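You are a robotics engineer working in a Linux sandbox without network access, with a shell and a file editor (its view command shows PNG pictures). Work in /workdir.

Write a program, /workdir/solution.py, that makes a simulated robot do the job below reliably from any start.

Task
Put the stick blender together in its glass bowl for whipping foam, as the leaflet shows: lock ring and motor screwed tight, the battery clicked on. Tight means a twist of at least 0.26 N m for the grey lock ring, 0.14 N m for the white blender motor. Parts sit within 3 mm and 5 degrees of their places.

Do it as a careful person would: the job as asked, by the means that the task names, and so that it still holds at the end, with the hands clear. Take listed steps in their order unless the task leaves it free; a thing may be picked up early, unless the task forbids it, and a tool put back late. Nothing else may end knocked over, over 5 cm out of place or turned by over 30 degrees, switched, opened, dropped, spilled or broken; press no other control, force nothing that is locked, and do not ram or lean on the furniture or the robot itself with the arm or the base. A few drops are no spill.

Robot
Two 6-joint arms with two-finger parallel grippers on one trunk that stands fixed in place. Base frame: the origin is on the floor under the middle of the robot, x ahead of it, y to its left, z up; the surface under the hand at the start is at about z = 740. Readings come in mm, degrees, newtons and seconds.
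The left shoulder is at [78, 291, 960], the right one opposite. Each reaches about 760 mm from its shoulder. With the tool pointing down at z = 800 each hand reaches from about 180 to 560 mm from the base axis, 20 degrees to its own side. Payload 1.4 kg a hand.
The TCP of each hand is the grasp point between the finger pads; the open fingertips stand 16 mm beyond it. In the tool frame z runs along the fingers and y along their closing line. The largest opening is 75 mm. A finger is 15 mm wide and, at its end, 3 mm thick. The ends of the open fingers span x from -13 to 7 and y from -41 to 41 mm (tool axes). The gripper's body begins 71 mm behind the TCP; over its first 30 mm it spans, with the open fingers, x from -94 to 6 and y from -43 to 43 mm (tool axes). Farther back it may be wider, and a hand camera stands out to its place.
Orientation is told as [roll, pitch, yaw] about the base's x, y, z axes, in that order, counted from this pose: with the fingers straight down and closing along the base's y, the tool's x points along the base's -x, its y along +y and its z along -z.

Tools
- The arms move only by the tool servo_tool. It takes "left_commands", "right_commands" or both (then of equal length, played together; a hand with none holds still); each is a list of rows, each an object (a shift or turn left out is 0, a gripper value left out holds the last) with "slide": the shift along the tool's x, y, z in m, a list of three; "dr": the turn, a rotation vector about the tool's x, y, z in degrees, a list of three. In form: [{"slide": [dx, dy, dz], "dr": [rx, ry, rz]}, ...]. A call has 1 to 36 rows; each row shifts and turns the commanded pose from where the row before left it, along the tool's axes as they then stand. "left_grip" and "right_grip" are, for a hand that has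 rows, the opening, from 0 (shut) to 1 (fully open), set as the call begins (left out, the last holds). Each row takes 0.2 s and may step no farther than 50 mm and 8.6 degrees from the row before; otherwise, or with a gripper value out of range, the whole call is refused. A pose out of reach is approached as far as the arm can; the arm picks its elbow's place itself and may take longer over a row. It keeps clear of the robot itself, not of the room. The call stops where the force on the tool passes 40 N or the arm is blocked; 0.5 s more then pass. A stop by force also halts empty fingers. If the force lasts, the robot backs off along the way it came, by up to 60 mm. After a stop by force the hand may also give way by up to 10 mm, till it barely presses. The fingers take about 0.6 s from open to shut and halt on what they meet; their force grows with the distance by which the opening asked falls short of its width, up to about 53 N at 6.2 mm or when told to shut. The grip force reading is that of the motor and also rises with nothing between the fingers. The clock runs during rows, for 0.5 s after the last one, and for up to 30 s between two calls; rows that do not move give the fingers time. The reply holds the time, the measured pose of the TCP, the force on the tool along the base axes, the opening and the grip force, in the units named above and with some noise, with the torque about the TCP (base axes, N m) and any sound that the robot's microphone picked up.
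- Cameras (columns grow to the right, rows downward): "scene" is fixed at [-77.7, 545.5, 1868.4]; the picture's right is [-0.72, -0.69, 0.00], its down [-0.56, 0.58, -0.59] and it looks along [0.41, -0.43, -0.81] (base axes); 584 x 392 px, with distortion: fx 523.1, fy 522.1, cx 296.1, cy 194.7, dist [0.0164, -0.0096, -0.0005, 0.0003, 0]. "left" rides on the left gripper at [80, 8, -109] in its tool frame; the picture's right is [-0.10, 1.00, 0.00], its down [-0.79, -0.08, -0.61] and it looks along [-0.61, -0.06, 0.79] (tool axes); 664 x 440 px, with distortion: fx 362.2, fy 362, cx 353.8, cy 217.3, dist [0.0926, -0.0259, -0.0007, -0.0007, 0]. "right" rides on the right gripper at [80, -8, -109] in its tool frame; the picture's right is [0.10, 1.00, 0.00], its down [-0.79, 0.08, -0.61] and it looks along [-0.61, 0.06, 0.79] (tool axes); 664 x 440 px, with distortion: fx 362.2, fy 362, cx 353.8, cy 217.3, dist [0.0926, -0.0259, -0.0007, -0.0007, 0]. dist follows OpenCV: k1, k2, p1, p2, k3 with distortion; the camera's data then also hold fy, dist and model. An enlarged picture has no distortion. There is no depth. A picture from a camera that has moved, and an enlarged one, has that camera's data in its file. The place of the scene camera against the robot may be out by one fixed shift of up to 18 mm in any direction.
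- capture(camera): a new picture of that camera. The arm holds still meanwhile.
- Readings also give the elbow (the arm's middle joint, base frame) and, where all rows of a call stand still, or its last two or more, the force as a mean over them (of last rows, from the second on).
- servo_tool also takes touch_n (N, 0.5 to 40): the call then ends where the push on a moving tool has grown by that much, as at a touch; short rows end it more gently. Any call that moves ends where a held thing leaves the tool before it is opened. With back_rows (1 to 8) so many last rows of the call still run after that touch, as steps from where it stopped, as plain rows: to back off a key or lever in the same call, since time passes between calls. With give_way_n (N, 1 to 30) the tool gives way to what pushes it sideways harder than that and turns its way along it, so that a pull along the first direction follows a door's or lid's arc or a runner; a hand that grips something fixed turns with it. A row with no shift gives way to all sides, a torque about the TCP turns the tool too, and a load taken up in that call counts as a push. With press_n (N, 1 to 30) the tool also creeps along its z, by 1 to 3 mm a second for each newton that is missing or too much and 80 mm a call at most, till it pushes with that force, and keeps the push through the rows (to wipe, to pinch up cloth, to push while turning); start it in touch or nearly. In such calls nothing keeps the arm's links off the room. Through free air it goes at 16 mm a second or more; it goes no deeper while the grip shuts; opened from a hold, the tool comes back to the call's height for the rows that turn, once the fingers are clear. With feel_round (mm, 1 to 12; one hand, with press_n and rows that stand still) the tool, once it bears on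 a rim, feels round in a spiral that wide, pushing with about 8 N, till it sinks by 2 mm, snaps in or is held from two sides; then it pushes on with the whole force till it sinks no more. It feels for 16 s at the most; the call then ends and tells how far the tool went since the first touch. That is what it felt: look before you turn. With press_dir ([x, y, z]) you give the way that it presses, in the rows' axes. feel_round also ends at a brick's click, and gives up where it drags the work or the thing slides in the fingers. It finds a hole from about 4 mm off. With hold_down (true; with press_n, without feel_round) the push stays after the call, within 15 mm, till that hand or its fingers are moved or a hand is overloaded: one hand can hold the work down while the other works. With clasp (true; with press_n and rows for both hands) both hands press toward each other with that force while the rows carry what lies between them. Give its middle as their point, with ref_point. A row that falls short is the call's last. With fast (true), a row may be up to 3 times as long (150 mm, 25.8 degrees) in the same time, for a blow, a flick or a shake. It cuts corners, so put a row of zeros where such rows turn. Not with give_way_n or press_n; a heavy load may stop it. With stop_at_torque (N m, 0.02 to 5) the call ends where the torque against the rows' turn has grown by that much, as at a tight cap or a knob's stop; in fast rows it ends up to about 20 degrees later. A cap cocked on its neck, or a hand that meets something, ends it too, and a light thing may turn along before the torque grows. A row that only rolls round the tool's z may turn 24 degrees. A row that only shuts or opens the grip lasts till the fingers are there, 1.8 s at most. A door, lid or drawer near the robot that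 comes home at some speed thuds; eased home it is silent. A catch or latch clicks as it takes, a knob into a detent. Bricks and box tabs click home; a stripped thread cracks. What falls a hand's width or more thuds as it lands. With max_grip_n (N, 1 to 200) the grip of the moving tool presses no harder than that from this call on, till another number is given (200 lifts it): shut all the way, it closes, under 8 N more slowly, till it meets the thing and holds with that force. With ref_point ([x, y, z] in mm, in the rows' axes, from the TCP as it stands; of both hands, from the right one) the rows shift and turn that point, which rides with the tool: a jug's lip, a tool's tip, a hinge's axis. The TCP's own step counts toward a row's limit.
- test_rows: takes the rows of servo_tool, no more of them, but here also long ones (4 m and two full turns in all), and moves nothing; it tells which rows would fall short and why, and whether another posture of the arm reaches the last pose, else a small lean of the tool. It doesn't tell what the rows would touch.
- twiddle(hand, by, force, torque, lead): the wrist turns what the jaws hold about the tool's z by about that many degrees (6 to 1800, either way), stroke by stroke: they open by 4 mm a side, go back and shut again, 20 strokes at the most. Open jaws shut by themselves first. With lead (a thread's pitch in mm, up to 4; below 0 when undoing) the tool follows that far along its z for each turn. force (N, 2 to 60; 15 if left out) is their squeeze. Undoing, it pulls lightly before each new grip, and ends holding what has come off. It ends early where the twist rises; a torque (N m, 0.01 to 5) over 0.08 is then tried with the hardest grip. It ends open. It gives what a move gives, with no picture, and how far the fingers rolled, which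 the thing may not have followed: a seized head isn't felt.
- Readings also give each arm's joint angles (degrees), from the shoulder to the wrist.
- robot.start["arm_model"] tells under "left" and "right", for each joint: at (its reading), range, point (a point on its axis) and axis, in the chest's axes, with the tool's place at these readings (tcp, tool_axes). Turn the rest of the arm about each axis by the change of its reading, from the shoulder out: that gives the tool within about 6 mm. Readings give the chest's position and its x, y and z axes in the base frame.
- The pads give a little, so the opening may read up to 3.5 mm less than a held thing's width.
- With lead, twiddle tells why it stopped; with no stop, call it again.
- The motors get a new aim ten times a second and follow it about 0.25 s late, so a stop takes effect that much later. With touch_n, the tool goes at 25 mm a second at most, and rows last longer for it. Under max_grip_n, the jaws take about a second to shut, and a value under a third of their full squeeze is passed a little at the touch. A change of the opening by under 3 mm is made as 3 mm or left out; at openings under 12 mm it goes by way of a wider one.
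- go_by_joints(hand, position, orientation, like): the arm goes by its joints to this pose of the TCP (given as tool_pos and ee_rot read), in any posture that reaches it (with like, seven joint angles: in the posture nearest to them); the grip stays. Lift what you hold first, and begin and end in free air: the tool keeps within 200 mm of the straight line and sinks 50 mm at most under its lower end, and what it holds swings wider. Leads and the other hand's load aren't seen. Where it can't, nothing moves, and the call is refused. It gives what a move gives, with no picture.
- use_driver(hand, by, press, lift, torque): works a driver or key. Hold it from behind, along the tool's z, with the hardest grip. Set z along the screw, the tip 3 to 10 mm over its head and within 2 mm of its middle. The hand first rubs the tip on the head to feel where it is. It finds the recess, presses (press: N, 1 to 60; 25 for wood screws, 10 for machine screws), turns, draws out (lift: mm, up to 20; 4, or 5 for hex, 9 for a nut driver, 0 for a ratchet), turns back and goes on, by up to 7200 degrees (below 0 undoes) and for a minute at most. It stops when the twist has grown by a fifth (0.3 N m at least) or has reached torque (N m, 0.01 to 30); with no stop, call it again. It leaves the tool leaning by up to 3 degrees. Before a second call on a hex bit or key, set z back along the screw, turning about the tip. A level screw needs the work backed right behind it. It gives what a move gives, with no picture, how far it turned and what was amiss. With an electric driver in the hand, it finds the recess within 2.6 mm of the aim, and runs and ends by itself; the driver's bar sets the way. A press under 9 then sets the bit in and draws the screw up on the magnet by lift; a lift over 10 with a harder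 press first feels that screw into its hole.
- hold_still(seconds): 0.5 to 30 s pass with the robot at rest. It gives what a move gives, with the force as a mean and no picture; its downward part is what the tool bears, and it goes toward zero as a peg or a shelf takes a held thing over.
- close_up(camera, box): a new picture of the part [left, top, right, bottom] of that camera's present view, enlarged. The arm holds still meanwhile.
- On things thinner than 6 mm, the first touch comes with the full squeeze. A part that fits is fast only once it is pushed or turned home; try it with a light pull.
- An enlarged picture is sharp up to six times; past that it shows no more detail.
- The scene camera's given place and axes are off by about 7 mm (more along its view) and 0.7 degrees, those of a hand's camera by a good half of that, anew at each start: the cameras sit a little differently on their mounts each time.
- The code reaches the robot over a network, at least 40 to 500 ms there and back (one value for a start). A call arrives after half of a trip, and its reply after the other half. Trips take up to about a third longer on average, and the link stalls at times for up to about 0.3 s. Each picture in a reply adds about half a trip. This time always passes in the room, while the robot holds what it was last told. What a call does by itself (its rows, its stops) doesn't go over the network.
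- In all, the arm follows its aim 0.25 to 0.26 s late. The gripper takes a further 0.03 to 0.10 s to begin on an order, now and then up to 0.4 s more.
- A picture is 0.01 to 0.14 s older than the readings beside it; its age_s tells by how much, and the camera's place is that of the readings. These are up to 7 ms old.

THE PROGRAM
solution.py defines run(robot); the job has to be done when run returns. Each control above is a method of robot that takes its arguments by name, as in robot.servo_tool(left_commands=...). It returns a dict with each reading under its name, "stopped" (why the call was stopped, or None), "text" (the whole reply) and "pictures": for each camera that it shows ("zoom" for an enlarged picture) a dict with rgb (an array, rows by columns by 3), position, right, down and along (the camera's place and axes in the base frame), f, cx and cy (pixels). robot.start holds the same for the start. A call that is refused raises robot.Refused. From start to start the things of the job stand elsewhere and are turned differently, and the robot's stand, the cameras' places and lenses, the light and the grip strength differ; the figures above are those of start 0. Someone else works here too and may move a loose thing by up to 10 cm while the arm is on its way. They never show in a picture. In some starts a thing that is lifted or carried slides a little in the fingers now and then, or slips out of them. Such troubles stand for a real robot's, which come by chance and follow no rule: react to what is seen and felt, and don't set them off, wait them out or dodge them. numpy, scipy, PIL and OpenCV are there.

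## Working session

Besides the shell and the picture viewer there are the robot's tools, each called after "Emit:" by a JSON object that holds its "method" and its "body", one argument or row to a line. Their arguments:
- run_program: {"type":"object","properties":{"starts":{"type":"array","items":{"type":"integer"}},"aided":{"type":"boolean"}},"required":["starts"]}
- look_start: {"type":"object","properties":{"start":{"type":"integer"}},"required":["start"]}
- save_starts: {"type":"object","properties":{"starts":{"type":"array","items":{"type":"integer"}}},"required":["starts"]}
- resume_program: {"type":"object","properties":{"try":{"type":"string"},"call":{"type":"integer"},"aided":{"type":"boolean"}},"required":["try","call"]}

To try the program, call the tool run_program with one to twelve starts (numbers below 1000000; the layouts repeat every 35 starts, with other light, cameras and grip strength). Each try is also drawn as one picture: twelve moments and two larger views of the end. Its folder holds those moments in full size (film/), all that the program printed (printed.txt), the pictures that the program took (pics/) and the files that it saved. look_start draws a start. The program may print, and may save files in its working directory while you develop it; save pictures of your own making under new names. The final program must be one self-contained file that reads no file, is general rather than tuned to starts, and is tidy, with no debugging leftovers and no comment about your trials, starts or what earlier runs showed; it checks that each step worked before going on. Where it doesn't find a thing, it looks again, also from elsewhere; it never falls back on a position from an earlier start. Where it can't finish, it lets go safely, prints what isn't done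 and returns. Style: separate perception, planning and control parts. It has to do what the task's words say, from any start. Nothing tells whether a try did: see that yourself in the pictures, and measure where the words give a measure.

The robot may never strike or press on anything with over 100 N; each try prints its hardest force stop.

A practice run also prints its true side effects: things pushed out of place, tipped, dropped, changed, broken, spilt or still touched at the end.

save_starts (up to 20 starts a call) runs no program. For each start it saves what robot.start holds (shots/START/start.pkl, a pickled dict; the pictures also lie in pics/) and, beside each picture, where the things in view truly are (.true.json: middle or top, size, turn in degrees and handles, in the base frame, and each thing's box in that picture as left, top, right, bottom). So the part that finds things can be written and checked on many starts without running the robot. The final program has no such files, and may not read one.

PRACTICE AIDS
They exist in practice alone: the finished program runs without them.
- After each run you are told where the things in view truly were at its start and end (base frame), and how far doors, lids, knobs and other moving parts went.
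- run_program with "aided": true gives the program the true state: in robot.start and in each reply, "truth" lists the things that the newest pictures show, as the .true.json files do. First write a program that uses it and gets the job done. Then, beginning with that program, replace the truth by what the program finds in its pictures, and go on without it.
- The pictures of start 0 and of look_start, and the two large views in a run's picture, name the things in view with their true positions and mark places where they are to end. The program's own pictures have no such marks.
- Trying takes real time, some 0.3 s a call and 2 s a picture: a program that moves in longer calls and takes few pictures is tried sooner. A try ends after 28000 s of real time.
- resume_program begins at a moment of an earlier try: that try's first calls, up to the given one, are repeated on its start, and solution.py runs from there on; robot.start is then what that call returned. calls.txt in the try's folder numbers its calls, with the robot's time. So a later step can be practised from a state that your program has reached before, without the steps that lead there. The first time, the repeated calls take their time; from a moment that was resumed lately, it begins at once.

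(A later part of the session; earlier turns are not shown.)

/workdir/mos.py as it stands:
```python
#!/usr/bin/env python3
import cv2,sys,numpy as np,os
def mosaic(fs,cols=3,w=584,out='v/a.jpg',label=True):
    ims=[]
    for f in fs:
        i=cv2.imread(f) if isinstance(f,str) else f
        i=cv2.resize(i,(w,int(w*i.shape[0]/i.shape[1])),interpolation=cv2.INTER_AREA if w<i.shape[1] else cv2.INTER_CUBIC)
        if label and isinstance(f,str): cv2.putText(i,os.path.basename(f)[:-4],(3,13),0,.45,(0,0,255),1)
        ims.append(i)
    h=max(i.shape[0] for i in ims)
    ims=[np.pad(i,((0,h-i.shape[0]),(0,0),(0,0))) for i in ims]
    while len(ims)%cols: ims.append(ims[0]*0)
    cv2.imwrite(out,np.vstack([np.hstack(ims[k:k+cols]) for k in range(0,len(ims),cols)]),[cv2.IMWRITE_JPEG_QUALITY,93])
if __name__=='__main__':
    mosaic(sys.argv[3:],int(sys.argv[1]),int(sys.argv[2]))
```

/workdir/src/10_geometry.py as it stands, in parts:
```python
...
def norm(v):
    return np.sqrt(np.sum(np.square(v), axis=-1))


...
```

```bash
cd /workdir && cat src/dev.py && cat xdrop.py && cat ev.sh tr.sh
```

```text
# ---- development hooks (not part of the final program)
import pickle, os, sys, traceback, time, io
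np.set_printoptions(precision=1, suppress=True, linewidth=200)
DEV = dict(calls=0, pics=0, log=[], truth={}, out=None, n=0)
def say(*a):
    if DEV['out'] is None: DEV['out'] = open('trace.txt', 'w')
    print(DEV['calls'], *a, file=DEV['out'], flush=True)
class Proxy:
    def __init__(s, robot): s.r = robot; s.start = robot.start; s.Refused = robot.Refused
    def __getattr__(s, n):
        def f(**k):
            DEV['calls'] += 1
            try: r = getattr(s.r, n)(**k)
            except s.Refused as e: say('   >> REFUSED', n, e); raise
            if r.get('pictures'):
                DEV['pics'] += 1; d = dict(list(r['pictures'].values())[0])
                DEV['truth'] = {x: t for t in r.get('truth') or [] for x in SHAPES if t['name'].replace(' pack', '').endswith(x)}
                d['rgb'] = cv2.imencode('.png', np.asarray(d['rgb'], np.uint8))[1]; d['truth'] = DEV['truth']; d['reply'] = DEV.get('reply'); d['side'] = k.get('camera')
                os.makedirs('o', exist_ok=True); pickle.dump(d, open('o/%03d.pkl' % DEV['calls'], 'wb'))
                if 'heard' in r['text']: say('   >>', n, r['text'][:300])
            else:
                DEV['reply'] = {x: v for x, v in r.items() if x != 'truth'}
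                extra = [l for l in r['text'].split('\n') if l.strip() and not l.startswith(('left_', 'right_', 'chest', 'time', 'left joints', 'right joints', 'stops so far', 'hardest press'))]
                if extra: say('   >>', n, ' | '.join(extra)[:420])
            return r
        return f
class Pk(pickle.Pickler):
    def persistent_id(s, o):
        if isinstance(o, Proxy): return 'robot'
        if isinstance(o, Lathe): return 'shape:' + [k for k, v in SHAPES.items() if v is o][0]
        if isinstance(o, type) and globals().get(o.__name__) is o and o.__module__ == Pose.__module__: return 'class:' + o.__name__
def unpickle(path, robot=None):
    u = pickle.Unpickler(open(path, 'rb'))
    u.persistent_load = lambda i: robot if i == 'robot' else SHAPES[i[6:]] if i.startswith('shape') else globals()[i[6:]]
    return u.load()
def lean(p): return rotvec(swing(UP, p.axis))[:2]
def drawn(p, items):
    im = (np.exp(p.tone) - 30).clip(0, 255).astype(np.uint8)[..., ::-1].copy()
    for sh, po, c in items:
        X = po @ sh.outline(po.inv() @ p.pose.p, 5 * p.mm_per_pixel(po.p))[0]
        for u in p.project(X[p.shows(X)]): cv2.circle(im, (int(u[0] * 16), int(u[1] * 16)), 10, c, -1, cv2.LINE_AA, 4)
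    return im
def hook(cls, name):
    def deco(f):
        old = getattr(cls, name); setattr(cls, name, lambda s, *a, **k: f(old, s, *a, **k))
    return deco
def _setback(s, m): Exception.__init__(s, m); say('SETBACK', m); isinstance(s, NoWay) or print('[%d %s]' % (DEV['calls'], m.replace('the ', '')), end=' ')
Setback.__init__ = _setback
@hook(World, 'see')
def _(old, w, side, p, name, doubt, steady):
    w.place_camera(side, p); before = w.pose(name); cam = p.pose; DEV['fits'] = []
    rec = dict(side=side, name=name, guess=before, cam=cam, hands=p.hands, others=w.solids([name]), pic=DEV['calls'], holder=w.things[name].holder, truth=DEV['truth'].get(name), doubt=doubt, pred=w.filter.predicted(w._sight_rows(side, name)))
    f = old(w, side, p, name, doubt, steady); rec['steady'] = steady
    rec['fit'] = f; raw = f or DEV['fits'][0]; DEV['log'].append(rec)
    t = DEV['truth'].get(name); sh = w.things[name].shape
    say('see', side[0], name, 'ok' if f else 'FAIL', ','.join('%.2f' % g.score + '*' * (g is f and i > 0) if g else '-' for i, g in enumerate(DEV['fits'])), '/%.2f' % raw.seen if raw else '', 'moved', w.middle(name) - before @ sh.middle, '%.1f' % angle_between(before.axis, w.pose(name).axis),
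        *(['err', w.middle(name) - t['centre'], 'tilt %.1f/%d' % (angle_between(w.pose(name).axis, UP), t['tilt'])] if t else []))
    p.marks = getattr(p, 'marks', []) + [(sh, raw.pose if raw else before, (0, 200, 0) if f else (0, 0, 255))]
    cv2.imwrite('o/%03d.jpg' % DEV['calls'], drawn(p, p.marks))
    return f
@hook(EdgeFitter, 'fit')
def _(old, s, *a, **k):
    f = old(s, *a, **k); DEV['fits'] = DEV.get('fits', [])[-6:] + [f]; return f
@hook(Hand, '_send')
def _(old, h, commands, *a, **k):
    try: return old(h, commands, *a, **k)
    finally:
        F = np.array(h.reply.get(f"{h.side}_mean force", h.reply[f"{h.side}_ft_force"]))
        DEV['log'].append(dict(side=h.side, call=DEV['calls'], cmd=inverse(h.side, h.command), q=h.joints, wanted=h.wanted.copy(), lead=h.lead.copy(), trim=h.trim.copy(), wrench=h.wrench.copy(), F=F, M=h.twist, held=h.load, w=h.opening))
        names = [f.name for f in traceback.extract_stack() if f.name not in ('<lambda>', '_', '_follow')]
        say(' ', h.side[0], '.'.join(names[-2:]), len(commands), h.tool.p.round(0), 'miss', forward(h.side, h.wanted)[0].twist_to(h.world.reading[h.side]), 'F', F.round(0), 'Mz %.2f' % h.twist, 'w', h.opening)
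@hook(Hand, 'picture')
def _(old, h, *a):
    p = old(h, *a); p.call = DEV['calls']; p.truth = DEV['truth']; return p
@hook(World, 'confirm_seated')
def _(old, w, name):
    m = np.array(w.misfit(name)); ok = old(w, name); T = DEV['truth']; b = JOINTS[name].base
    say('SEATED', name, ok, m, *(['true', np.array(T[name]['centre']) - T[b]['centre'], T[name]['tilt']] if name in T and b in T else [])); return ok
@hook(Job, '_pass_gate')
def _(old, j, hand, gate, *a):
    c = DEV['calls']; n = hand.load; old(j, hand, gate, *a); say('GATE', n, gate.height, 'calls', DEV['calls'] - c, np.array(j.world.misfit(n)))
@hook(Job, '_stroke')
def _(old, j, hand, grasp, push):
    for t in old(j, hand, grasp, push):
        say('TWIST', grasp.name, '%.2f' % t, 'push %.0f' % hand.push); DEV['tw'] = '%.2f@%.0f' % (t, hand.push); yield t
_plan_grasp, _find_thing = plan_grasp, find_thing
def plan_grasp(world, name, *a, **k):
    t0 = time.process_time(); g = _plan_grasp(world, name, *a, **k)
    say('plan', name, *([g.side, g.hold.tip, g.hold.lean, 'merit %.1f' % g.merit, inverse(g.side, g.tool).round(0), 'to', g.goal.pose.p] if g else [None]), '%.1fs' % (time.process_time() - t0))
    return g
def find_thing(world, search, name, area, **k):
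    t0 = time.process_time()
    if name in world.last_seen or not world.solids():
        for l in world.lens.values(): l.tone = l.slopes = None
        Pk(open('find_%03d_%s.pkl' % (DEV['calls'], name), 'wb')).dump((world, [(p.call, p.pose, p.hands) for p in search.pictures], area, k))
    f = _find_thing(world, search, name, area, **k)
    t = next((p.truth[name] for p in search.pictures[::-1] if name in p.truth), None)
    say('FIND', name, *(['%.2f' % f.score, world.middle(name), 'tilt %.0f' % angle_between(world.pose(name).axis, UP)] if f else [None]), *(['true', t['centre'], t['tilt']] if t else []), '!!!' * bool(f and t and norm(world.middle(name) - t['centre']) > 15), '%.0fs' % (time.process_time() - t0))
    for p in search.pictures: cv2.imwrite('o/%03d.jpg' % p.call, drawn(p, [(s, q, (0, 0, 255)) for s, q in world.solids()]))
    return f
@hook(Mover, 'sweep')
def _(old, m, name):
    say('SWEEP', name); print('[%d sweep]' % DEV['calls'], end=' '); return old(m, name)
@hook(TableSearch, 'verify')
def _(old, s, shape, pose, lean, *a):
    f = old(s, shape, pose, lean, *a)
    if lean == 4.0:
        name = [k for k, v in SHAPES.items() if v is shape][0]; t = next((p.truth[name] for p in s.pictures[::-1] if name in p.truth), None)
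        say('REVIEW', name, '%.2f' % f.score if f else None, '%.0f' % norm(pose @ shape.middle - t['centre']) if t else '')
    return f
def dump(job, n):
    for h in job.hands.values(): h.reply = {k: v for k, v in h.reply.items() if k != 'pictures'}
    for l in job.world.lens.values(): l.tone = l.slopes = None
    Pk(open('state_%03d_%s.pkl' % (DEV['calls'], n), 'wb')).dump((DEV['calls'], n, job)); say('STEP', n)
class Stop(BaseException): pass
@hook(Job, '_take_step')
def _(old, j):
    n = '_'.join(j.todo[0]); dump(j, n)
    if n == UNTIL: raise Stop
    old(j); print(n[0] + n.split('_')[1][:3], DEV['calls'], *([DEV['tw']] if n[0] == 's' else []), end='; ')
@hook(Job, '_recover')
def _(old, j):
    if DEV.pop('skip', False): return
    dump(j, 'recover'); DEV['n'] += 1
    if UNTIL == 'recover' and DEV['n'] > 1 or DEV['calls'] > DEV.get('limit', 1500): raise Stop
    old(j)
def run(robot):
    robot = Proxy(robot); job = None
    if not RESUME: pickle.dump(robot.start, open('start.pkl', 'wb'))
    try:
        if RESUME:
            DEV['calls'], first, job = unpickle(RESUME, robot); DEV['skip'] = first != 'recover'; DEV['n'] = int(DEV['skip']); DEV['limit'] = DEV['calls'] + 1100
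            for h in job.hands.values():
                if 'left_tool_pos' in robot.start: h.reply = robot.start
        else:
            job = Job(robot)
        try:
            try: job.work()
            except Setback as e: print('GAVE UP', e)
            job.finish(); dump(job, 'end')
        except Stop: print('STOPPED')
        if 'experiment' in globals(): experiment(job); dump(job, 'after')
    except Exception as e:
        say(traceback.format_exc()); print('EXC', repr(e), traceback.format_exc()[-500:]); dump(job, 'exc')
    finally:
        Pk(open('log.pkl', 'wb')).dump(DEV['log'])
def tell(job, m=''):
    T = {}
    for c in ('scene', 'left', 'right'):
        job.hands['left'].robot.capture(camera=c); T.update(DEV['truth'])
        if all(n in T for n in m.split() if n in SHAPES): break
    say('TRUE', m, ' '.join('%s %s y%d t%d;' % (n[:3], np.array(t['centre']).astype(int), t['yaw'], t['tilt']) for n, t in T.items() if n in m.split()))
DEV['limit'] = 2000; DEV['dropped'] = {'bowl'}
@hook(Mover, 'carry_over')
def _(old, m, hand, goal):
    name = hand.load; plan = m._placement(hand, goal)
    if name in DEV['dropped'] or plan is None: return old(m, hand, goal)
    DEV['dropped'].add(name); room = Surroundings(m.world, hand.side)
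    route = room.route(room.posture(plan[1].shifted(UP * goal.rise)), hand.opening)
    share = np.random.default_rng(int(abs(hand.tool.p.sum()) * 100)).uniform(0.1, 0.95)
    hand._follow(route[:max(1, int(len(route) * share))], rest=1); say('DROP', name, m.world.middle(name))
    hand.grip(75); hand.grip(0)
    m.world.forget(name); raise Setback('dropped')
#!/bin/bash
# ev.sh RUN [pattern] [width] [lines]: key events
sed 's/ *|\? *hardest press of base, trunk or arm so far: [0-9]* N//' runs/$1/trace.txt | grep -v ">> [a-z_]*$" | grep "${2:->>\|SETBACK\|!!!\|SEATED.*False}" | sed 's/  */ /g; s/\[ /[/g; s/\. / /g; s/\.\]/]/g; s/ \]/]/g; s/servo_tool //; s/; the commanded pose is now the measured one//; s/\.0,/,/g; s/\.0\]/]/g' | cut -c1-${3:-160} | head -${4:-40}
#!/bin/bash
# tr.sh RUN FROM TO [grep -v pattern] [width]
awk -v a=$2 -v b=$3 '$1+0>=a && $1+0<=b' runs/$1/trace.txt | sed 's/ *|\? *hardest press of base, trunk or arm so far: [0-9]* N//' | grep -v ">> [a-z_]*$" | grep -v "${4:-XXXX}" | sed 's/  */ /g; s/\[ /[/g; s/\. / /g; s/\.\]/]/g; s/ \]/]/g; s/-0 /0 /g' | cut -c1-${5:-130} | head -70
```

```bash
cd /workdir && ./ev.sh 033_start73 '>>|SETBACK|SWEEP|DROP|FAIL|!!!' 150 70
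```

```text
(no output)
```

```bash
cd /workdir && ./ev.sh 033_start73 '>>\|SETBACK\|SWEEP\|DROP\|FAIL\|FIND\|STEP' 150 70
```

```text
0 STEP recover
38 FIND stand 0.63 [503.2 47.4 752.8] tilt 1 true [500, 48, 756] 0 1s
38 FIND lid 0.43 [577.7 -174.4 761.7] tilt 0 true [575, -175, 762] 0 1s
38 FIND bowl 0.60 [576.4 214.8 784.3] tilt 1 true [575, 215, 784] 0 1s
38 FIND bush 0.58 [455 192.4 754.8] tilt 1 true [452, 192, 757] 0 3s
38 FIND battery 0.70 [380.1 -196.4 764.9] tilt 20 true [378, -196, 768] 20 3s
38 FIND ring 0.59 [400.6 311.3 755.4] tilt 13 true [399, 311, 756] 13 3s
38 FIND motor 0.55 [442.2 -75.5 799.4] tilt 1 true [440, -75, 802] 0 13s
38 FIND foot 0.61 [286.5 -49.9 803] tilt 0 true [285, -49, 806] 0 16s
38 FIND coupling 0.58 [435.3 -301.1 745.7] tilt 89 true [433, -300, 748] 90 4s
38 STEP place_stand
50 DROP foot [303.5 -79.5 882.1]
52 SETBACK the foot slipped out of the hand
52 STEP recover
70 FIND foot 0.56 [304.2 -79.1 804.4] tilt 0 true [303, -78, 806] 0 12s
92 STEP place_stand
147 >> stopped in row 5 (left hand): the held thing left the tool
147 SETBACK the stand slipped out of the hand
147 STEP recover
166 FIND stand 0.65 [499.7 44.3 755.9] tilt 0 true [497, 44, 756] 0 3s
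188 STEP place_stand
199 DROP stand [291 -49.7 894.8]
200 >> heard: thud
201 SETBACK the stand slipped out of the hand
201 STEP recover
219 FIND stand 0.68 [290.8 -51.3 746.6] tilt 0 true [288, -51, 748] 0 3s
241 STEP place_stand
273 >> stopped in row 36 (left hand): the held thing left the tool
273 SETBACK the stand slipped out of the hand
273 STEP recover
291 FIND stand 0.71 [253.1 -24.2 746.2] tilt 0 true [251, -23, 748] 0 2s
313 STEP place_stand
336 STEP mount_bowl
364 see l stand FAIL 0.91 /0.05 moved [0 0 0] 0.0 err [1.2 -1.2 -0.7] tilt 0.1/0
364 STEP mount_foot
380 see r foot FAIL 0.43 /0.90 moved [0 0 0] 0.0 err [1.5 -1.5 -0.2] tilt 1.1/1
406 STEP mount_lid
423 DROP lid [314.2 -33.7 918.2]
425 SETBACK the lid slipped out of the hand
425 STEP recover
442 FIND lid None true [316, -32, 877] 40 4s
484 FIND lid 0.39 [647.3 43.5 804] tilt 35 true [316, -32, 877] 40 !!! 22s
520 FIND lid None true [316, -32, 877] 40 3s
562 FIND lid None true [316, -32, 877] 40 17s
562 SETBACK the lid is nowhere to be seen
562 STEP recover
574 FIND lid None true [316, -32, 877] 40 3s
616 FIND lid None true [316, -32, 877] 40 19s
616 SETBACK the lid is nowhere to be seen
616 STEP recover
626 FIND lid None true [316, -32, 877] 40 3s
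645 >> right hand out of reach, approached as far as the arm can: row 1 (row 1: the arm can't take that pose from this posture; short by 13.0 mm and 3
645 SETBACK the right hand was stopped
645 STEP recover
664 FIND lid None true [316, -32, 877] 40 3s
706 FIND lid None true [316, -32, 877] 40 19s
706 SETBACK the lid is nowhere to be seen
706 STEP recover
718 FIND lid None true [316, -32, 877] 40 3s
760 FIND lid None true [316, -32, 877] 40 17s
760 SETBACK the lid is nowhere to be seen
760 STEP recover
772 FIND lid None true [316, -32, 877] 40 3s
814 FIND lid 0.35 [652.6 -95.5 808] tilt 39 true [316, -32, 877] 40 !!! 20s
838 see l foot FAIL 0.44,0.45,0.44 /0.87 moved [0 0 0] 0.0 err [2.4 -1.7 -0.9] tilt 0.1/0
841 see r foot FAIL 0.16,0.24,0.26 /0.87 moved [0 0 0] 0.0 err [10.4 -16.7 -6.9] tilt 0.1/11
841 see r bowl FAIL 0.32,0.34,0.43 /0.78 moved [0 0 0] 0.0 err [4.7 -7.2 -8.4] tilt 0.1/11
856 FIND foot 0.54 [290.7 -41.8 817.9] tilt 0 true [289, -40, 819] 0 18s
856 STEP mount_foot
858 see l foot FAIL 0.44,0.45,0.46 /0.77 moved [0 0 0] 0.0 err [1.7 -0.8 -1.1] tilt 0.1/0
```

```bash
cd /workdir && ls runs/033_start73/o/ | grep jpg | awk -F. '$1>=425 && $1<=442' | tr '\n' ' '; python3 mos.py 3 560 $(ls runs/033_start73/o/*.jpg | awk -F'[/.]' '$4>=425 && $4<=442'); cat src/30_vision.py
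```

```text
430.jpg 432.jpg 434.jpg 437.jpg 439.jpg 441.jpg # ======================================================================================
# Perception: pictures and the fit of a shape's edges to them
# ======================================================================================

class Picture:
    """An undistorted picture with its camera. pose is the best guess of where that stood."""

    DIRECTIONS = 8

    def __init__(self, data):
        left, _, right = np.linalg.svd(np.array([data[k] for k in ("right", "down", "along")]).T)
        self.pose = self.read_pose = Pose(data["position"], left @ right)
        self.focal = np.array([data["f"], data.get("fy", data["f"])])
        self.centre = np.array([data["cx"], data["cy"]])
        rgb = np.ascontiguousarray(data["rgb"], np.uint8)
        self.size = np.array(rgb.shape[1::-1])
        inside = np.ones(rgb.shape[:2], np.uint8)
        if data.get("dist") is not None:
            lens = np.diag([*self.focal, 1.0])
            lens[:2, 2] = self.centre
            maps = cv2.initUndistortRectifyMap(lens, np.array(data["dist"], float), None, lens,
                                               rgb.shape[1::-1], cv2.CV_32FC1)
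            inside = cv2.remap(inside, *maps, cv2.INTER_NEAREST)
            rgb = cv2.remap(rgb, *maps, cv2.INTER_CUBIC, borderMode=cv2.BORDER_REPLICATE)
        self.inside = cv2.erode(inside, np.ones((7, 7)), borderValue=0)
        self.tone = cv2.GaussianBlur(np.log(rgb.astype(np.float32) + 30), (0, 0), 0.8)
        self.burnt = cv2.erode(np.uint8(self.tone.min(axis=2) > np.log(279)), np.ones((5, 5)))
        self.slopes = [cv2.Scharr(self.tone, -1, *order) / 32 for order in ((1, 0), (0, 1))]
        self.grain = max(0.008, 2.5 * float(np.median(norm(self.slopes[0][::3, ::3]))))
        self.hands = []

    def project(self, points):
        local = (points - self.pose.p) @ self.pose.R
        return local[..., :2] / np.maximum(local[..., 2:], 1) * self.focal + self.centre

    def rays(self, pixels):
        flat = (pixels - self.centre) / self.focal
        return unit(np.concatenate([flat, np.ones_like(flat[..., :1])], axis=-1)) @ self.pose.R.T

    def mm_per_pixel(self, point):
        return max((point - self.pose.p) @ self.pose.axis, 50) / self.focal[0]

    @staticmethod
    def sample(image, pixels):
        grid = pixels.astype(np.float32).reshape(len(pixels), -1, 2)
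        values = cv2.remap(image, grid, None, cv2.INTER_LINEAR)
        return values.reshape(pixels.shape[:-1] + image.shape[2:])

    def behind_robot(self, points, margin):
        hidden = BEAM.hides(points, self.pose.p, margin)
        for tool, opening in self.hands:
            local = tool.inv()
            hidden |= hand_hides(local @ points, local @ self.pose.p, opening, margin)
        return hidden

    def shows(self, points, blockers=()):
        """Which points lie in the picture, behind neither a hand nor one of the blockers."""
        seen = (self.sample(self.inside, self.project(points)) > 0) & ~self.behind_robot(points, 1.0)
        for shape, pose in blockers:
            local = pose.inv()
            seen &= ~shape.hides(local @ points, local @ self.pose.p)
        return seen

    def unblocked(self):
        """Mask of the pixels that show the room and not the robot."""
        columns, rows = np.meshgrid(*(np.arange(1.5, n, 4) for n in self.size))
        far = self.pose.p + 1000 * self.rays(np.column_stack([columns.ravel(), rows.ravel()]))
        free = ~self.behind_robot(far, 2.0).reshape(rows.shape)
        return self.inside * cv2.resize(free.astype(np.uint8), tuple(self.size))

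    def hues(self):
        """How much greener, and how much bluer, each pixel is than the room's grey."""
        hues = self.tone @ np.float32([[-1, -1], [2, 0], [-1, 1]])
        some = hues[::4, ::4].reshape(-1, 2)
        grey = np.median(some[some[:, 0] < np.percentile(some[:, 0], 10) + 0.1], axis=0)
        return np.moveaxis(hues - grey, 2, 0)

    def colours(self):
        """A mask for each colour class; brightness is judged against the green board's."""
        green, blue = self.hues()
        plain, brightness = (green < 0.13) & (blue < 0.3), self.tone[..., 1]
        teal = ~plain & (blue > 0.22)
        board = ~plain & ~teal
        level = np.median(brightness[board] if board.mean() > 0.02 else brightness - 0.2)
        return {"teal": teal, "plain": plain, "light": plain & (brightness > level - 0.15),
                "dark": ~teal & (brightness < level - np.where(plain, 0.05, 0.45))}

    def edge_strength(self, slope_x, slope_y, normal):
        """The slope across an edge with that normal, and how surely it is such an edge (0 to 1)."""
        across = np.sum((slope_x * normal[..., :1] + slope_y * normal[..., 1:]) ** 2, axis=-1)
        along = np.sum(slope_x**2 + slope_y**2, axis=-1) - across
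        return np.sqrt(across), across / (across + 5 * along + self.grain**2)

    def edge_maps(self):
        """For each direction of the normal, how surely a sharp edge lies within two pixels."""
        sharp = [slope - cv2.GaussianBlur(slope, (0, 0), 2.0) for slope in self.slopes]
        maps = []
        for angle in np.arange(self.DIRECTIONS) * np.pi / self.DIRECTIONS:
            normal = np.array([np.cos(angle), np.sin(angle)], np.float32)
            slope, sure = self.edge_strength(*sharp, normal)
            ridge = slope >= 0.8 * cv2.dilate(slope, np.ones((5, 5)))
            maps.append(cv2.GaussianBlur(cv2.dilate(sure * ridge, np.ones((5, 5))), (0, 0), 1.0))
        return np.array(maps)

    def normals(self, points, tangents):
        """Pixels of edge points, the edges' normals there, and pixels moved along them per mm."""
        pixels = self.project(points)
        normals = unit(self.project(points + 0.1 * tangents) - pixels)[:, ::-1] * [-1, 1]
        local = (points - self.pose.p) @ self.pose.R
        scaled = normals * self.focal
        inward = -np.sum(scaled * local[:, :2], axis=1) / local[:, 2]
        return pixels, normals, np.column_stack([scaled, inward]) / local[:, 2:] @ self.pose.R.T

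    def edges_near(self, pixels, normals, reach, count=5):
        """Offsets along each normal of the clearest edges within reach, and their strengths."""
        reach = max(int(reach), count)
        steps = np.arange(-reach - 3, reach + 4)
        lines = pixels[:, None] + steps[:, None] * normals[:, None]
        sideways = normals[:, None, ::-1] * [1, -1]
        slopes = [sum(self.sample(image, lines + shift * sideways) for shift in (-2, 0, 2)) / 3
                  for image in self.slopes]
        slope, sure = self.edge_strength(*slopes, normals[:, None].astype(np.float32))
        before, here, after = slope[:, 2:-4], slope[:, 3:-3], slope[:, 4:-2]
        peak = (here >= before) & (here > after) & (self.sample(self.inside, lines)[:, 3:-3] > 0)
        crisp = 1 - np.minimum(slope[:, :-6], slope[:, 6:]) / (here + 1e-9)
        strength = peak * sure[:, 3:-3] * np.clip(2.5 * crisp, 0, 1)
        fine = 0.5 * peak * (before - after) / np.minimum(before - 2 * here + after, -1e-9)
        offsets = steps[3:-3] + fine
        best = np.argsort(strength * (abs(offsets) / reach - 4), axis=1)[:, :count]
        return np.take_along_axis(offsets, best, 1), np.take_along_axis(strength, best, 1)

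    def green_ends(self, pixels, normals, reach, count=3):
        """Like edges_near, for the places where the board's green gives way to grey."""
        steps = np.arange(-int(reach) - 4, int(reach) + 5)
        lines = pixels[:, None] + steps[:, None] * normals[:, None]
        green, blue = (self.sample(cv2.GaussianBlur(hue, (0, 0), 0.8), lines) for hue in self.hues())
        free = self.sample(self.unblocked(), lines) * (self.rays(lines)[..., 2] < -0.4)
        before, here, after = (green[:, i:i - 8] - green[:, i + 2:i - 6] for i in (2, 3, 4))
        peak = (here >= before) & (here > after) & (blue[:, :-8] < 0.22) & (green[:, 8:] < 0.1)
        drop = green[:, :-8] - green[:, 8:]
        strength = peak * free[:, :-8] * free[:, 8:] * np.clip(drop / 0.08 - 1, 0, 1)
        fine = 0.5 * peak * (before - after) / np.minimum(before - 2 * here + after, -1e-9)
        best = np.argsort(-strength - steps[4:-4] / reach / 10, axis=1)[:, :count]
        return np.take_along_axis(steps[4:-4] + fine, best, 1), np.take_along_axis(strength, best, 1)


@dataclass
class Fit:
    """A shape's pose as measured, with its covariance.

    score: the share of the outline in view that was found
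    seen, length: the share of the outline that is in view, and its length in the picture
    """
    pose: Pose
    twist: np.ndarray
    covariance: np.ndarray
    score: float
    seen: float
    length: float

    @property
    def evidence(self):
        """A measure by which a richer outline wins over a plainer one that fits as well."""
        return (self.score - 0.42) * self.length


class EdgeFitter:
    """Finds the pose of a shape near a guess by drawing its outline onto the pictures' edges.

    Many starting poses from the guess's covariance are refined side by side, and the one that
    explains most of the outline wins. Where a pale shape's outline lies in a burnt-out part of a
    picture, its absence is forgiven by the share called pardon.
    """

    POINTS = 260
    STARTS = 96

    def __init__(self, pictures, shape, blockers=(), finder=Picture.edges_near, pardon=0.0):
        self.pictures, self.shape, self.blockers, self.finder = pictures, shape, blockers, finder
        self.pardon = pardon * (shape.colour in ("light", None))
        self.random = np.random.default_rng(0)

    def fit(self, guess, covariance, scales=(1.0, 0.4, 0.12)):
        stiffness = np.linalg.inv(covariance)
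        root = np.linalg.cholesky(covariance)
        twist = np.zeros(6)
        for scale in scales:
            found = self._gather(guess.nudged(twist), root * scale)
            if found is None:
                return None
            motion, offsets, strength, burnt, shown, total = found
            starts = self.random.normal(size=(self.STARTS, 6)) @ root.T * scale
            starts *= np.linspace(0, 1, self.STARTS)[:, None] ** 0.5 * 1.4
            width = max(1.5, 0.4 * scale * np.median(norm(motion @ root)))
            steps, weights, targets = self._refine(found, starts, twist, stiffness, width)
            doubt = np.einsum("ki,ij,kj->k", twist + steps, stiffness, twist + steps)
            best = np.argmax(weights.mean(axis=1) - 0.004 * doubt)
            base, twist = twist, twist + steps[best]
        weighted = motion.T * weights[best]
        noise = np.linalg.inv(weighted @ motion + 1e-3 * stiffness)
        measured = noise @ (weighted @ (targets[best] + motion @ base))
        pose = guess.nudged(twist)
        score = weights[best].mean() / (1 - self.pardon * burnt.mean())
        return Fit(pose, measured, noise + self._model_error(pose), score, shown / total, shown)

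    def _model_error(self, pose):
        """What the shape's own imprecision adds: a wrong size looks like a wrong distance."""
        middle = pose @ self.shape.middle
        relative = self.shape.blur / self.shape.radius
        sight = (middle - self.pictures[0].pose.p) * relative
        error = spread(self.shape.blur, relative / RAD)
        error[:3, :3] += np.outer(sight, sight)
        return about_middle(self.shape, pose, error)

    def _gather(self, pose, root):
        """For outline points in view: pixels moved per twist, and the edges near them."""
        rows, total, shown = [], 0, 0
        for picture in self.pictures:
            step = 3 * picture.mm_per_pixel(pose @ self.shape.middle)
            points, tangents = self.shape.outline(pose.inv() @ picture.pose.p, step)
            points, tangents = pose @ points, tangents @ pose.R.T
            index = np.flatnonzero(picture.shows(points, self.blockers))
            total, shown = total + len(points), shown + len(index)
            if len(index) < 12:
                continue
            count = min(len(index), max(60, self.POINTS // len(self.pictures)))
            index = index[np.linspace(0, len(index) - 1, count).astype(int)]
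            pixels, normals, push = picture.normals(points[index], tangents[index])
            motion = np.hstack([push, np.cross(points[index] - pose.p, push) * RAD])
            reach = min(250, 3 + 2.5 * np.percentile(norm(motion @ root), 90))
            offsets, strength = self.finder(picture, pixels, normals, reach)
            slack = np.hypot(1.0, 1.5 * self.shape.blur * norm(push))[:, None]
            burnt = picture.sample(picture.burnt, pixels[:, None])
            rows.append((motion / slack, offsets / slack, strength, burnt))
        return (*(np.vstack(column) for column in zip(*rows)), shown, total) if rows else None

    @staticmethod
    def _refine(found, steps, twist, stiffness, width):
        """Robust least squares from every start at once, with a narrowing tolerance."""
        motion, offsets, strength = found[:3]
        products = (motion[:, :, None] * motion[:, None, :]).reshape(-1, 36)
        rows = np.arange(len(motion))
        for tolerance in [*np.geomspace(width, 1.2, 6), 1.2, 1.2]:
            miss = (offsets - (steps @ motion.T)[..., None]) / tolerance
            fits = strength / (1 + 0.5 * miss * miss) ** 2
            choice = fits.argmax(axis=2)
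            weights = np.take_along_axis(fits, choice[..., None], 2)[..., 0]
            targets = offsets[rows, choice]
            pull = 2 * tolerance**2 * stiffness
            steps = np.linalg.solve((weights @ products).reshape(-1, 6, 6) + pull,
                                    ((weights * targets) @ motion - pull @ twist)[..., None])[..., 0]
        return steps, weights, targets


class TableSearch:
    """Looks for a shape at every place on the table, in several overview pictures at once."""

    CELL, STEP, POINTS = 100, 5, 40

    def __init__(self, pictures, support):
        self.pictures, self.support = pictures, support
        self.layers = [(p.edge_maps(), p.colours(), p.unblocked()) for p in pictures]

    def candidates(self, shape, rests, area, count):
        """The best poses, well apart, within area (two opposite corners).

        rests lists the poses in which the shape may rest over a point of its support.
        """
        ticks = np.arange(-self.CELL / 2, self.CELL / 2, self.STEP)
        grid = np.array(list(itertools.product(ticks, ticks, [0.0])))
        found = []
        for cell in itertools.product(*(np.arange(high, low + 1, -self.CELL) - self.CELL / 2
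                                        for low, high in zip(*area))):
            places = grid + [*np.maximum(cell, area[0] + self.CELL / 2), 0]
            places[:, 2] = self.support(places)
            views, middle = self._best_views(places), places.mean(axis=0)
            for rest in rests if views else []:
                scores = self.scores(shape, rest.shifted(middle), places - middle, views)
                for _ in range(2):
                    best = scores.argmax()
                    found.append((scores[best], rest.shifted(places[best])))
                    scores[norm(places - places[best]) < 20] = 0
        chosen = []
        for _, pose in sorted(found, key=lambda item: -item[0]):
            if len(chosen) < count and all(norm(pose.p - other.p) > 14
                                           or angle_between(pose.axis, other.axis) > 25
                                           for other in chosen):
                chosen.append(pose)
        return chosen

    def _best_views(self, places, count=4):
        merit = []
        for picture, (_, _, free) in zip(self.pictures, self.layers):
            shown, burnt = (picture.sample(mask, picture.project(places)).mean()
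                            for mask in (free, picture.burnt))
            merit.append(shown * (1 - 0.7 * burnt) / norm(places[0] - picture.pose.p))
        return [i for i in np.argsort(merit)[::-1][:count] if merit[i] > 0]

    def _pixel_index(self, picture, points, shifts):
        """Flat pixel index of each point (columns) under each shift (rows)."""
        local = ((points - picture.pose.p) @ picture.pose.R).T.astype(np.float32)
        moved = (shifts @ picture.pose.R).T.astype(np.float32)
        x, y, z = local[:, None, :] + moved[:, :, None]
        z = np.maximum(z, 1)
        column, row = (np.clip(v / z * float(f) + float(c + 0.5), 0, int(n) - 1).astype(np.int32)
                       for v, f, c, n in zip((x, y), picture.focal, picture.centre, picture.size))
        return row * int(picture.size[0]) + column

    def scores(self, shape, pose, shifts, views):
        """How well edges and colour agree with the shape at a pose, for each of many shifts."""
        agreed, counted = 0.0, self.POINTS / 2
        for view in views:
            picture, (edges, _, free) = self.pictures[view], self.layers[view]
            points, tangents = shape.outline(pose.inv() @ picture.pose.p, shape.radius / 4)
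            pick = np.linspace(0, len(points) - 1, self.POINTS).astype(int)
            points, tangents = pose @ points[pick], tangents[pick] @ pose.R.T
            normals = picture.normals(points, tangents)[1]
            direction = np.rint(heading(normals.T) / 180 * len(edges)).astype(int) % len(edges)
            index = self._pixel_index(picture, points, shifts)
            seen = free.take(index)
            agreed = agreed + np.sum(edges.take(index + direction * free.size) * seen, axis=1)
            counted = counted + seen.sum(axis=1)
        return agreed / counted * self.colour_match(shape, pose, shifts, views)

    def colour_match(self, shape, pose, shifts, views):
        if shape.colour is None:
            return np.ones(len(shifts))
        agreed, counted = 0.0, 1.0
        for view in views:
            picture, (_, colours, free) = self.pictures[view], self.layers[view]
            facing = ~shape.hides(shape.skin[::4], pose.inv() @ picture.pose.p)
            index = self._pixel_index(picture, pose @ shape.flesh[::4][facing], shifts)
            seen = free.take(index)
            agreed = agreed + np.sum(colours[shape.colour].take(index) * seen, axis=1)
            counted = counted + seen.sum(axis=1)
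        return np.minimum(0.1 + 1.2 * agreed / counted, 1)

    def verify(self, shape, pose, lean, blockers):
        """Fits a candidate closely, letting it lean that far; the score includes its colour."""
        middle = pose @ shape.middle
        views = self._best_views(np.vstack([middle, pose @ shape.skin[::8]]))
        fitter = EdgeFitter([self.pictures[i] for i in views], shape, blockers, pardon=0.5)
        fit = fitter.fit(pose, about_middle(shape, pose, spread([4, 4, 2.5], lean)), (1.0, 0.3))
        if fit:
            fit.score *= self.colour_match(shape, fit.pose, np.zeros((1, 3)), views)[0]
            fit.score *= min(1.0, fit.seen * len(views))
        return fit
```

View /workdir/v/a.jpg

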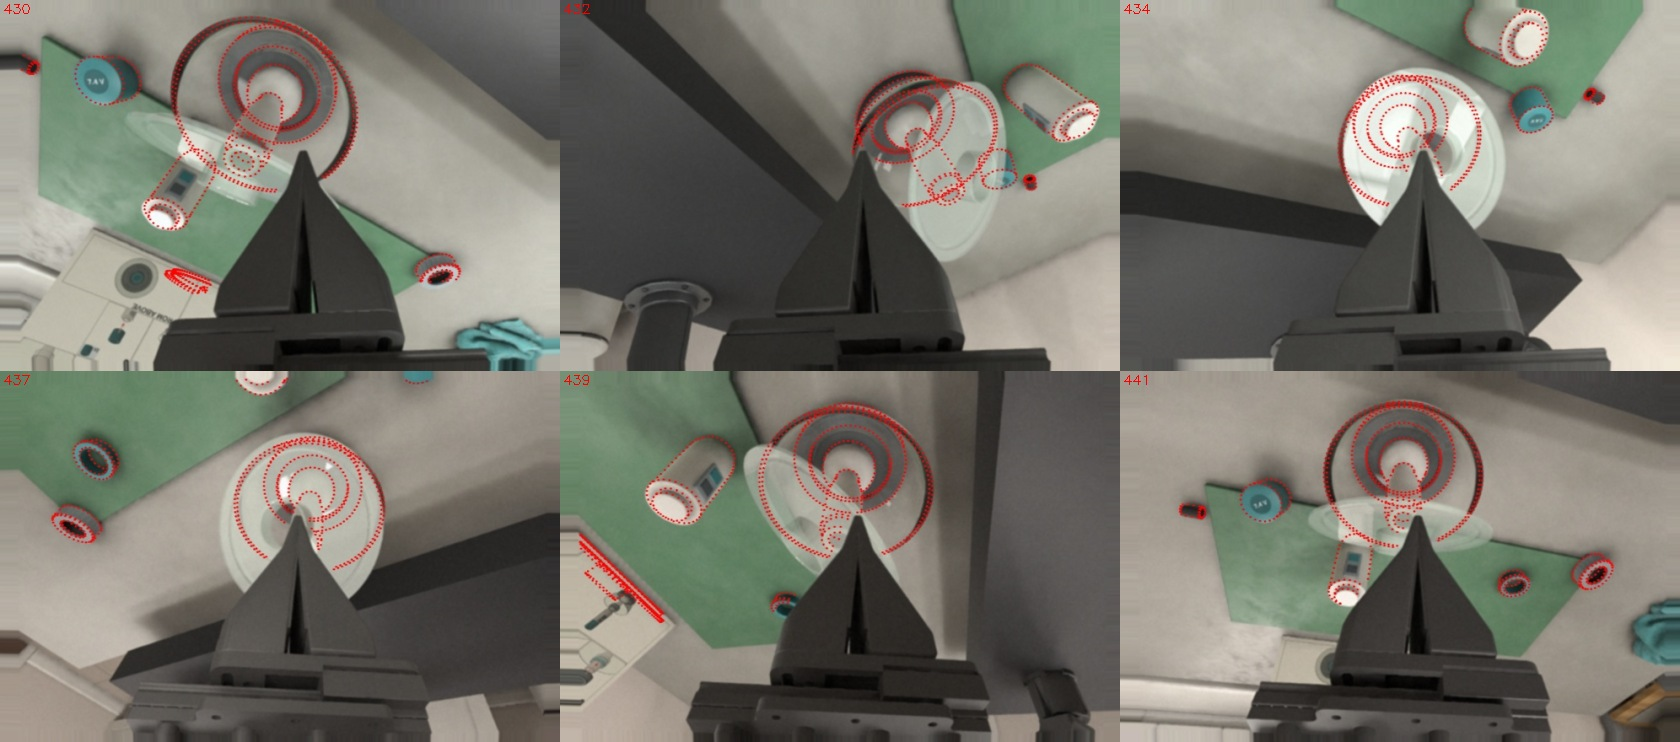

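```bash
cd /workdir; ./ev.sh 033_start62 '>>\|SETBACK\|SWEEP\|DROP\|FIND foot\|STEP [pm]' 130 26; echo; ./ev.sh 033_start75 '>>\|SETBACK\|SWEEP\|DROP\|FIND foot\|FIND motor\|foot FAIL' 130 40
```

```text
38 FIND foot 0.59 [305.9 -50 760.5] tilt 97 true [303, -49, 763] 97 16s
38 STEP place_stand
49 DROP foot [341.1 22.2 843]
51 SETBACK the foot slipped out of the hand
69 FIND foot None true [162, 290, 763] 96 13s
111 FIND foot 0.46 [163.4 292.2 759.1] tilt 95 true [163, 291, 763] 97 85s
163 FIND foot None true [163, 291, 763] 97 10s
205 FIND foot 0.41 [164 291.6 761.1] tilt 96 true [163, 291, 763] 97 78s
205 STEP place_stand
218 DROP motor [381.3 -247.9 911.3]
219 >> heard: thud
220 SETBACK the motor slipped out of the hand
260 STEP place_stand
276 DROP stand [343.5 -5 871.5]
277 >> heard: thud
278 SETBACK the stand slipped out of the hand
329 FIND foot None true [163, 291, 763] 97 8s
373 FIND foot None true [163, 291, 763] 97 95s
373 SETBACK the foot is nowhere to be seen
389 FIND foot None true [163, 291, 763] 97 10s
433 FIND foot 0.41 [164 292.6 760.4] tilt 97 true [163, 291, 763] 97 91s
455 STEP place_stand
476 STEP mount_bowl
505 STEP mount_foot
505 SWEEP foot
505 SETBACK no hand can get at the foot

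38 FIND motor 0.55 [354.2 -108.8 765.5] tilt 96 true [351, -107, 768] 95 13s
38 FIND foot 0.58 [306.7 121.8 761.1] tilt 97 true [304, 122, 763] 97 16s
51 DROP motor [344.9 -122.9 980.9]
52 >> heard: thud
53 >> heard: thud
53 SETBACK the motor slipped out of the hand
71 FIND motor None true [163, 642, 24] 91 10s
113 FIND motor 0.36 [626.4 165 857.1] tilt 31 true [163, 642, 24] 91 !!! 89s
145 FIND motor None true [163, 642, 24] 91 7s
187 FIND motor None true [163, 642, 24] 91 75s
187 SETBACK the motor is nowhere to be seen
200 FIND motor None true [163, 642, 24] 91 7s
240 FIND motor None true [163, 642, 24] 91 76s
240 SETBACK the motor is nowhere to be seen
254 FIND motor None true [163, 642, 24] 91 6s
294 FIND motor None true [163, 642, 24] 91 78s
294 SETBACK the motor is nowhere to be seen
306 FIND motor None true [163, 642, 24] 91 9s
346 FIND motor None true [163, 642, 24] 91 83s
346 SETBACK the motor is nowhere to be seen
359 FIND motor None true [163, 642, 24] 91 8s
401 FIND motor 0.38 [410.2 635.3 776.9] tilt 104 true [163, 642, 24] 91 !!! 84s
436 DROP stand [556.4 15.9 803]
438 SETBACK the stand slipped out of the hand
537 DROP foot [336.4 98.9 910.3]
538 >> heard: thud
539 SETBACK the foot slipped out of the hand
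557 FIND foot 0.47 [231.3 159.5 762] tilt 97 true [229, 160, 763] 96 15s
588 see r foot FAIL 0.43,0.45,0.42,0.42 /0.63 moved [0 0 0] 0.0 err [2.3 -0.5 -1] tilt 97.3/96
588 SETBACK the foot is not where it was
607 FIND foot None true [229, 160, 763] 96 15s
649 FIND foot 0.62 [231.5 160.1 761.8] tilt 96 true [229, 160, 763] 96 120s
682 see r foot FAIL 0.42,0.44 /0.63 moved [0 0 0] 0.0 err [1.5 -0.2 -0.9] tilt 96.1/96
682 SETBACK the foot is not where it was
702 FIND foot 0.56 [231.4 159.8 761.7] tilt 96 true [229, 160, 763] 96 13s
735 see r foot FAIL 0.43,0.47 /0.71 moved [0 0 0] 0.0 err [2.3 -1.4 -0.4] tilt 96.1/96
735 SETBACK the foot is not where it was
756 FIND foot 0.54 [230.9 159.5 761.6] tilt 96 true [229, 160, 763] 96 14s
795 see r foot FAIL 0.42,0.42,0.42 /0.87 moved [0 0 0] 0.0 err [5 -1.9 2.5] tilt 96.1/96
824 see r foot FAIL 0.73 /0.06 moved [0 0 0] 0.0 err [1.7 -1.1 -1.8] tilt 0.6/0
```

```bash
cd /workdir && grep -h REVIEW runs/033_*/trace.txt | awk '{print $3, $4, $5}' | python3 -c "
import sys,collections
ok=collections.defaultdict(list);bad=[]
for l in sys.stdin:
    a=l.split()
    if a[1]=='None': bad.append(l.strip()); continue
    if len(a)>2 and float(a[2])>12 or len(a)<3: bad.append(l.strip())
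    else: ok[a[0]].append(float(a[1]))
for k,v in ok.items(): print(k,len(v),sorted(v)[:6])
print(bad)"; grep -c . runs/033_*/calls.txt; grep -h "left the tool" runs/03[0-2]_*/trace.txt | wc -l; grep -h "SETBACK.*slipped" runs/03[0-2]_*/trace.txt | awk '{print $4}' | sort | uniq -c
```

```text
stand 20 [0.57, 0.59, 0.6, 0.61, 0.63, 0.64]
bowl 20 [0.53, 0.54, 0.56, 0.57, 0.57, 0.58]
foot 29 [0.33, 0.33, 0.33, 0.33, 0.33, 0.34]
lid 35 [0.47, 0.47, 0.48, 0.49, 0.49, 0.5]
bush 42 [0.55, 0.57, 0.58, 0.59, 0.61, 0.61]
ring 44 [0.56, 0.57, 0.6, 0.62, 0.63, 0.63]
coupling 48 [0.36, 0.4, 0.51, 0.52, 0.52, 0.53]
battery 58 [0.45, 0.56, 0.57, 0.58, 0.58, 0.6]
motor 39 [0.48, 0.5, 0.5, 0.51, 0.52, 0.52]
['motor 0.07 88', 'foot 0.19 320', 'ring 0.69', 'coupling 0.62', 'motor 0.58', 'battery 0.68', 'coupling 0.02 373', 'lid 0.30 348', 'lid 0.35 349', 'motor 0.21 15', 'motor 0.21 1066', 'motor 0.41 793', 'motor 0.41 793', 'motor 0.42 793', 'motor 0.41 793', 'motor 0.40 793', 'motor 0.41 793', 'motor 0.41 793', 'motor 0.39 793', 'ring 0.67', 'coupling 0.53', 'motor 0.41', 'battery 0.68', 'motor 0.41 793', 'motor 0.24 1042', 'motor 0.41 793', 'motor 0.27 1045', 'motor 0.28 1046', 'motor 0.24 1050', 'battery 0.33']
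runs/033_start62/calls.txt:1048
runs/033_start72/calls.txt:1238
runs/033_start73/calls.txt:898
runs/033_start74/calls.txt:1156
runs/033_start75/calls.txt:2017
runs/033_start83/calls.txt:1450
11
      2 battery
      1 bush
      2 foot
      1 lid
      1 motor
      4 stand
```

```bash
cd /workdir && cat > st1.py <<'E'
import re,glob,collections,sys,numpy as np
near=collections.defaultdict(list);far=collections.defaultdict(list);okbad=collections.defaultdict(list);ok=collections.defaultdict(list)
for f in sum([glob.glob(g+'/trace.txt') for g in sys.argv[1:]],[]):
    for l in open(f):
        m=re.match(r'(\d+) see (.) (\w+) (ok|FAIL) (\S+) /(\S+) moved \[(.*?)\] (\S+) err \[(.*?)\] tilt (\S+)/(\d+)',l)
        if not m: continue
        sc=[float(x.strip('*')) for x in m[5].split(',') if x!='-']; e=np.linalg.norm([float(x) for x in m[9].split()]); seen=float(m[6])
        if m[4]=='FAIL':
            if seen>0.2: (near if e<7 and abs(float(m[10])-int(m[11]))<6 else far)[m[3]].append(max(sc) if e>=7 else sc[0])
        elif e>8: okbad[m[3]].append((f[5:17],m[1],max(sc),round(e)))
        else: ok[m[3]].append(max(sc))
for n in ok:
    print(n,len(ok[n]),'ok pct',np.percentile(ok[n],[0,1,5,50]).round(2),'\n  missed',sorted(near[n]),'\n  gone',sorted(far[n])[-12:],'\n  okbad',okbad[n][:5])
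E
python3 st1.py 'runs/03[0-3]_*'
```

```text
stand 550 ok pct [0.45 0.53 0.59 0.69] 
  missed [0.16, 0.22, 0.39, 0.4] 
  gone [0.41, 0.43] 
  okbad [('030_start42/', '49', 0.6, 8), ('032_start65/', '129', 0.66, 14), ('032_start65/', '131', 0.6, 14), ('032_start65/', '139', 0.61, 21), ('030_start43/', '41', 0.58, 11)]
bowl 811 ok pct [0.52 0.58 0.64 0.74] 
  missed [] 
  gone [0.2, 0.23, 0.3, 0.43] 
  okbad [('032_start58/', '110', 0.75, 12), ('030_start42/', '70', 0.7, 11), ('032_start65/', '151', 0.71, 9), ('032_start65/', '153', 0.7, 9), ('032_start65/', '159', 0.71, 12)]
foot 1983 ok pct [0.45 0.48 0.53 0.69] 
  missed [0.28, 0.29, 0.32, 0.33, 0.34, 0.34, 0.34, 0.35, 0.36, 0.36, 0.36, 0.36, 0.37, 0.37, 0.37, 0.37, 0.37, 0.38, 0.39, 0.39, 0.39, 0.39, 0.39, 0.4, 0.4, 0.4, 0.4, 0.41, 0.41, 0.41, 0.42, 0.42, 0.42, 0.42, 0.42, 0.42, 0.42, 0.42, 0.42, 0.43, 0.43, 0.43, 0.43, 0.43, 0.43, 0.43, 0.43, 0.43, 0.44, 0.44, 0.44, 0.44, 0.44, 0.44, 0.44, 0.44] 
  gone [0.19, 0.2, 0.21, 0.21, 0.21, 0.21, 0.21, 0.21, 0.26, 0.27, 0.28, 0.39] 
  okbad [('030_start50/', '162', 0.6, 14), ('030_start50/', '166', 0.68, 14), ('030_start50/', '168', 0.65, 14), ('030_start50/', '171', 0.68, 14), ('030_start50/', '173', 0.68, 14)]
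lid 760 ok pct [0.33 0.42 0.46 0.55] 
  missed [0.19, 0.28, 0.31, 0.32] 
  gone [0.15, 0.15, 0.19] 
  okbad [('032_start71/', '151', 0.58, 12)]
bush 615 ok pct [0.6  0.65 0.69 0.79] 
  missed [0.31, 0.31] 
  gone [0.13] 
  okbad []
ring 827 ok pct [0.5  0.64 0.7  0.79] 
  missed [0.27, 0.33] 
  gone [0.15] 
  okbad []
coupling 406 ok pct [0.51 0.6  0.67 0.77] 
  missed [] 
  gone [0.18] 
  okbad []
motor 1043 ok pct [0.45 0.49 0.58 0.7 ] 
  missed [0.18, 0.33, 0.41, 0.43] 
  gone [0.16, 0.18, 0.19, 0.2] 
  okbad []
battery 538 ok pct [0.6  0.63 0.68 0.79] 
  missed [0.17, 0.31, 0.32, 0.32, 0.43] 
  gone [0.26, 0.27, 0.28, 0.28, 0.29, 0.29, 0.3, 0.32, 0.37, 0.43, 0.43, 0.48] 
  okbad [('032_start70/', '716', 0.51, 9), ('032_start70/', '717', 0.84, 9), ('032_start70/', '761', 0.86, 9), ('032_start70/', '907', 0.48, 10), ('032_start70/', '908', 0.57, 11)]
```

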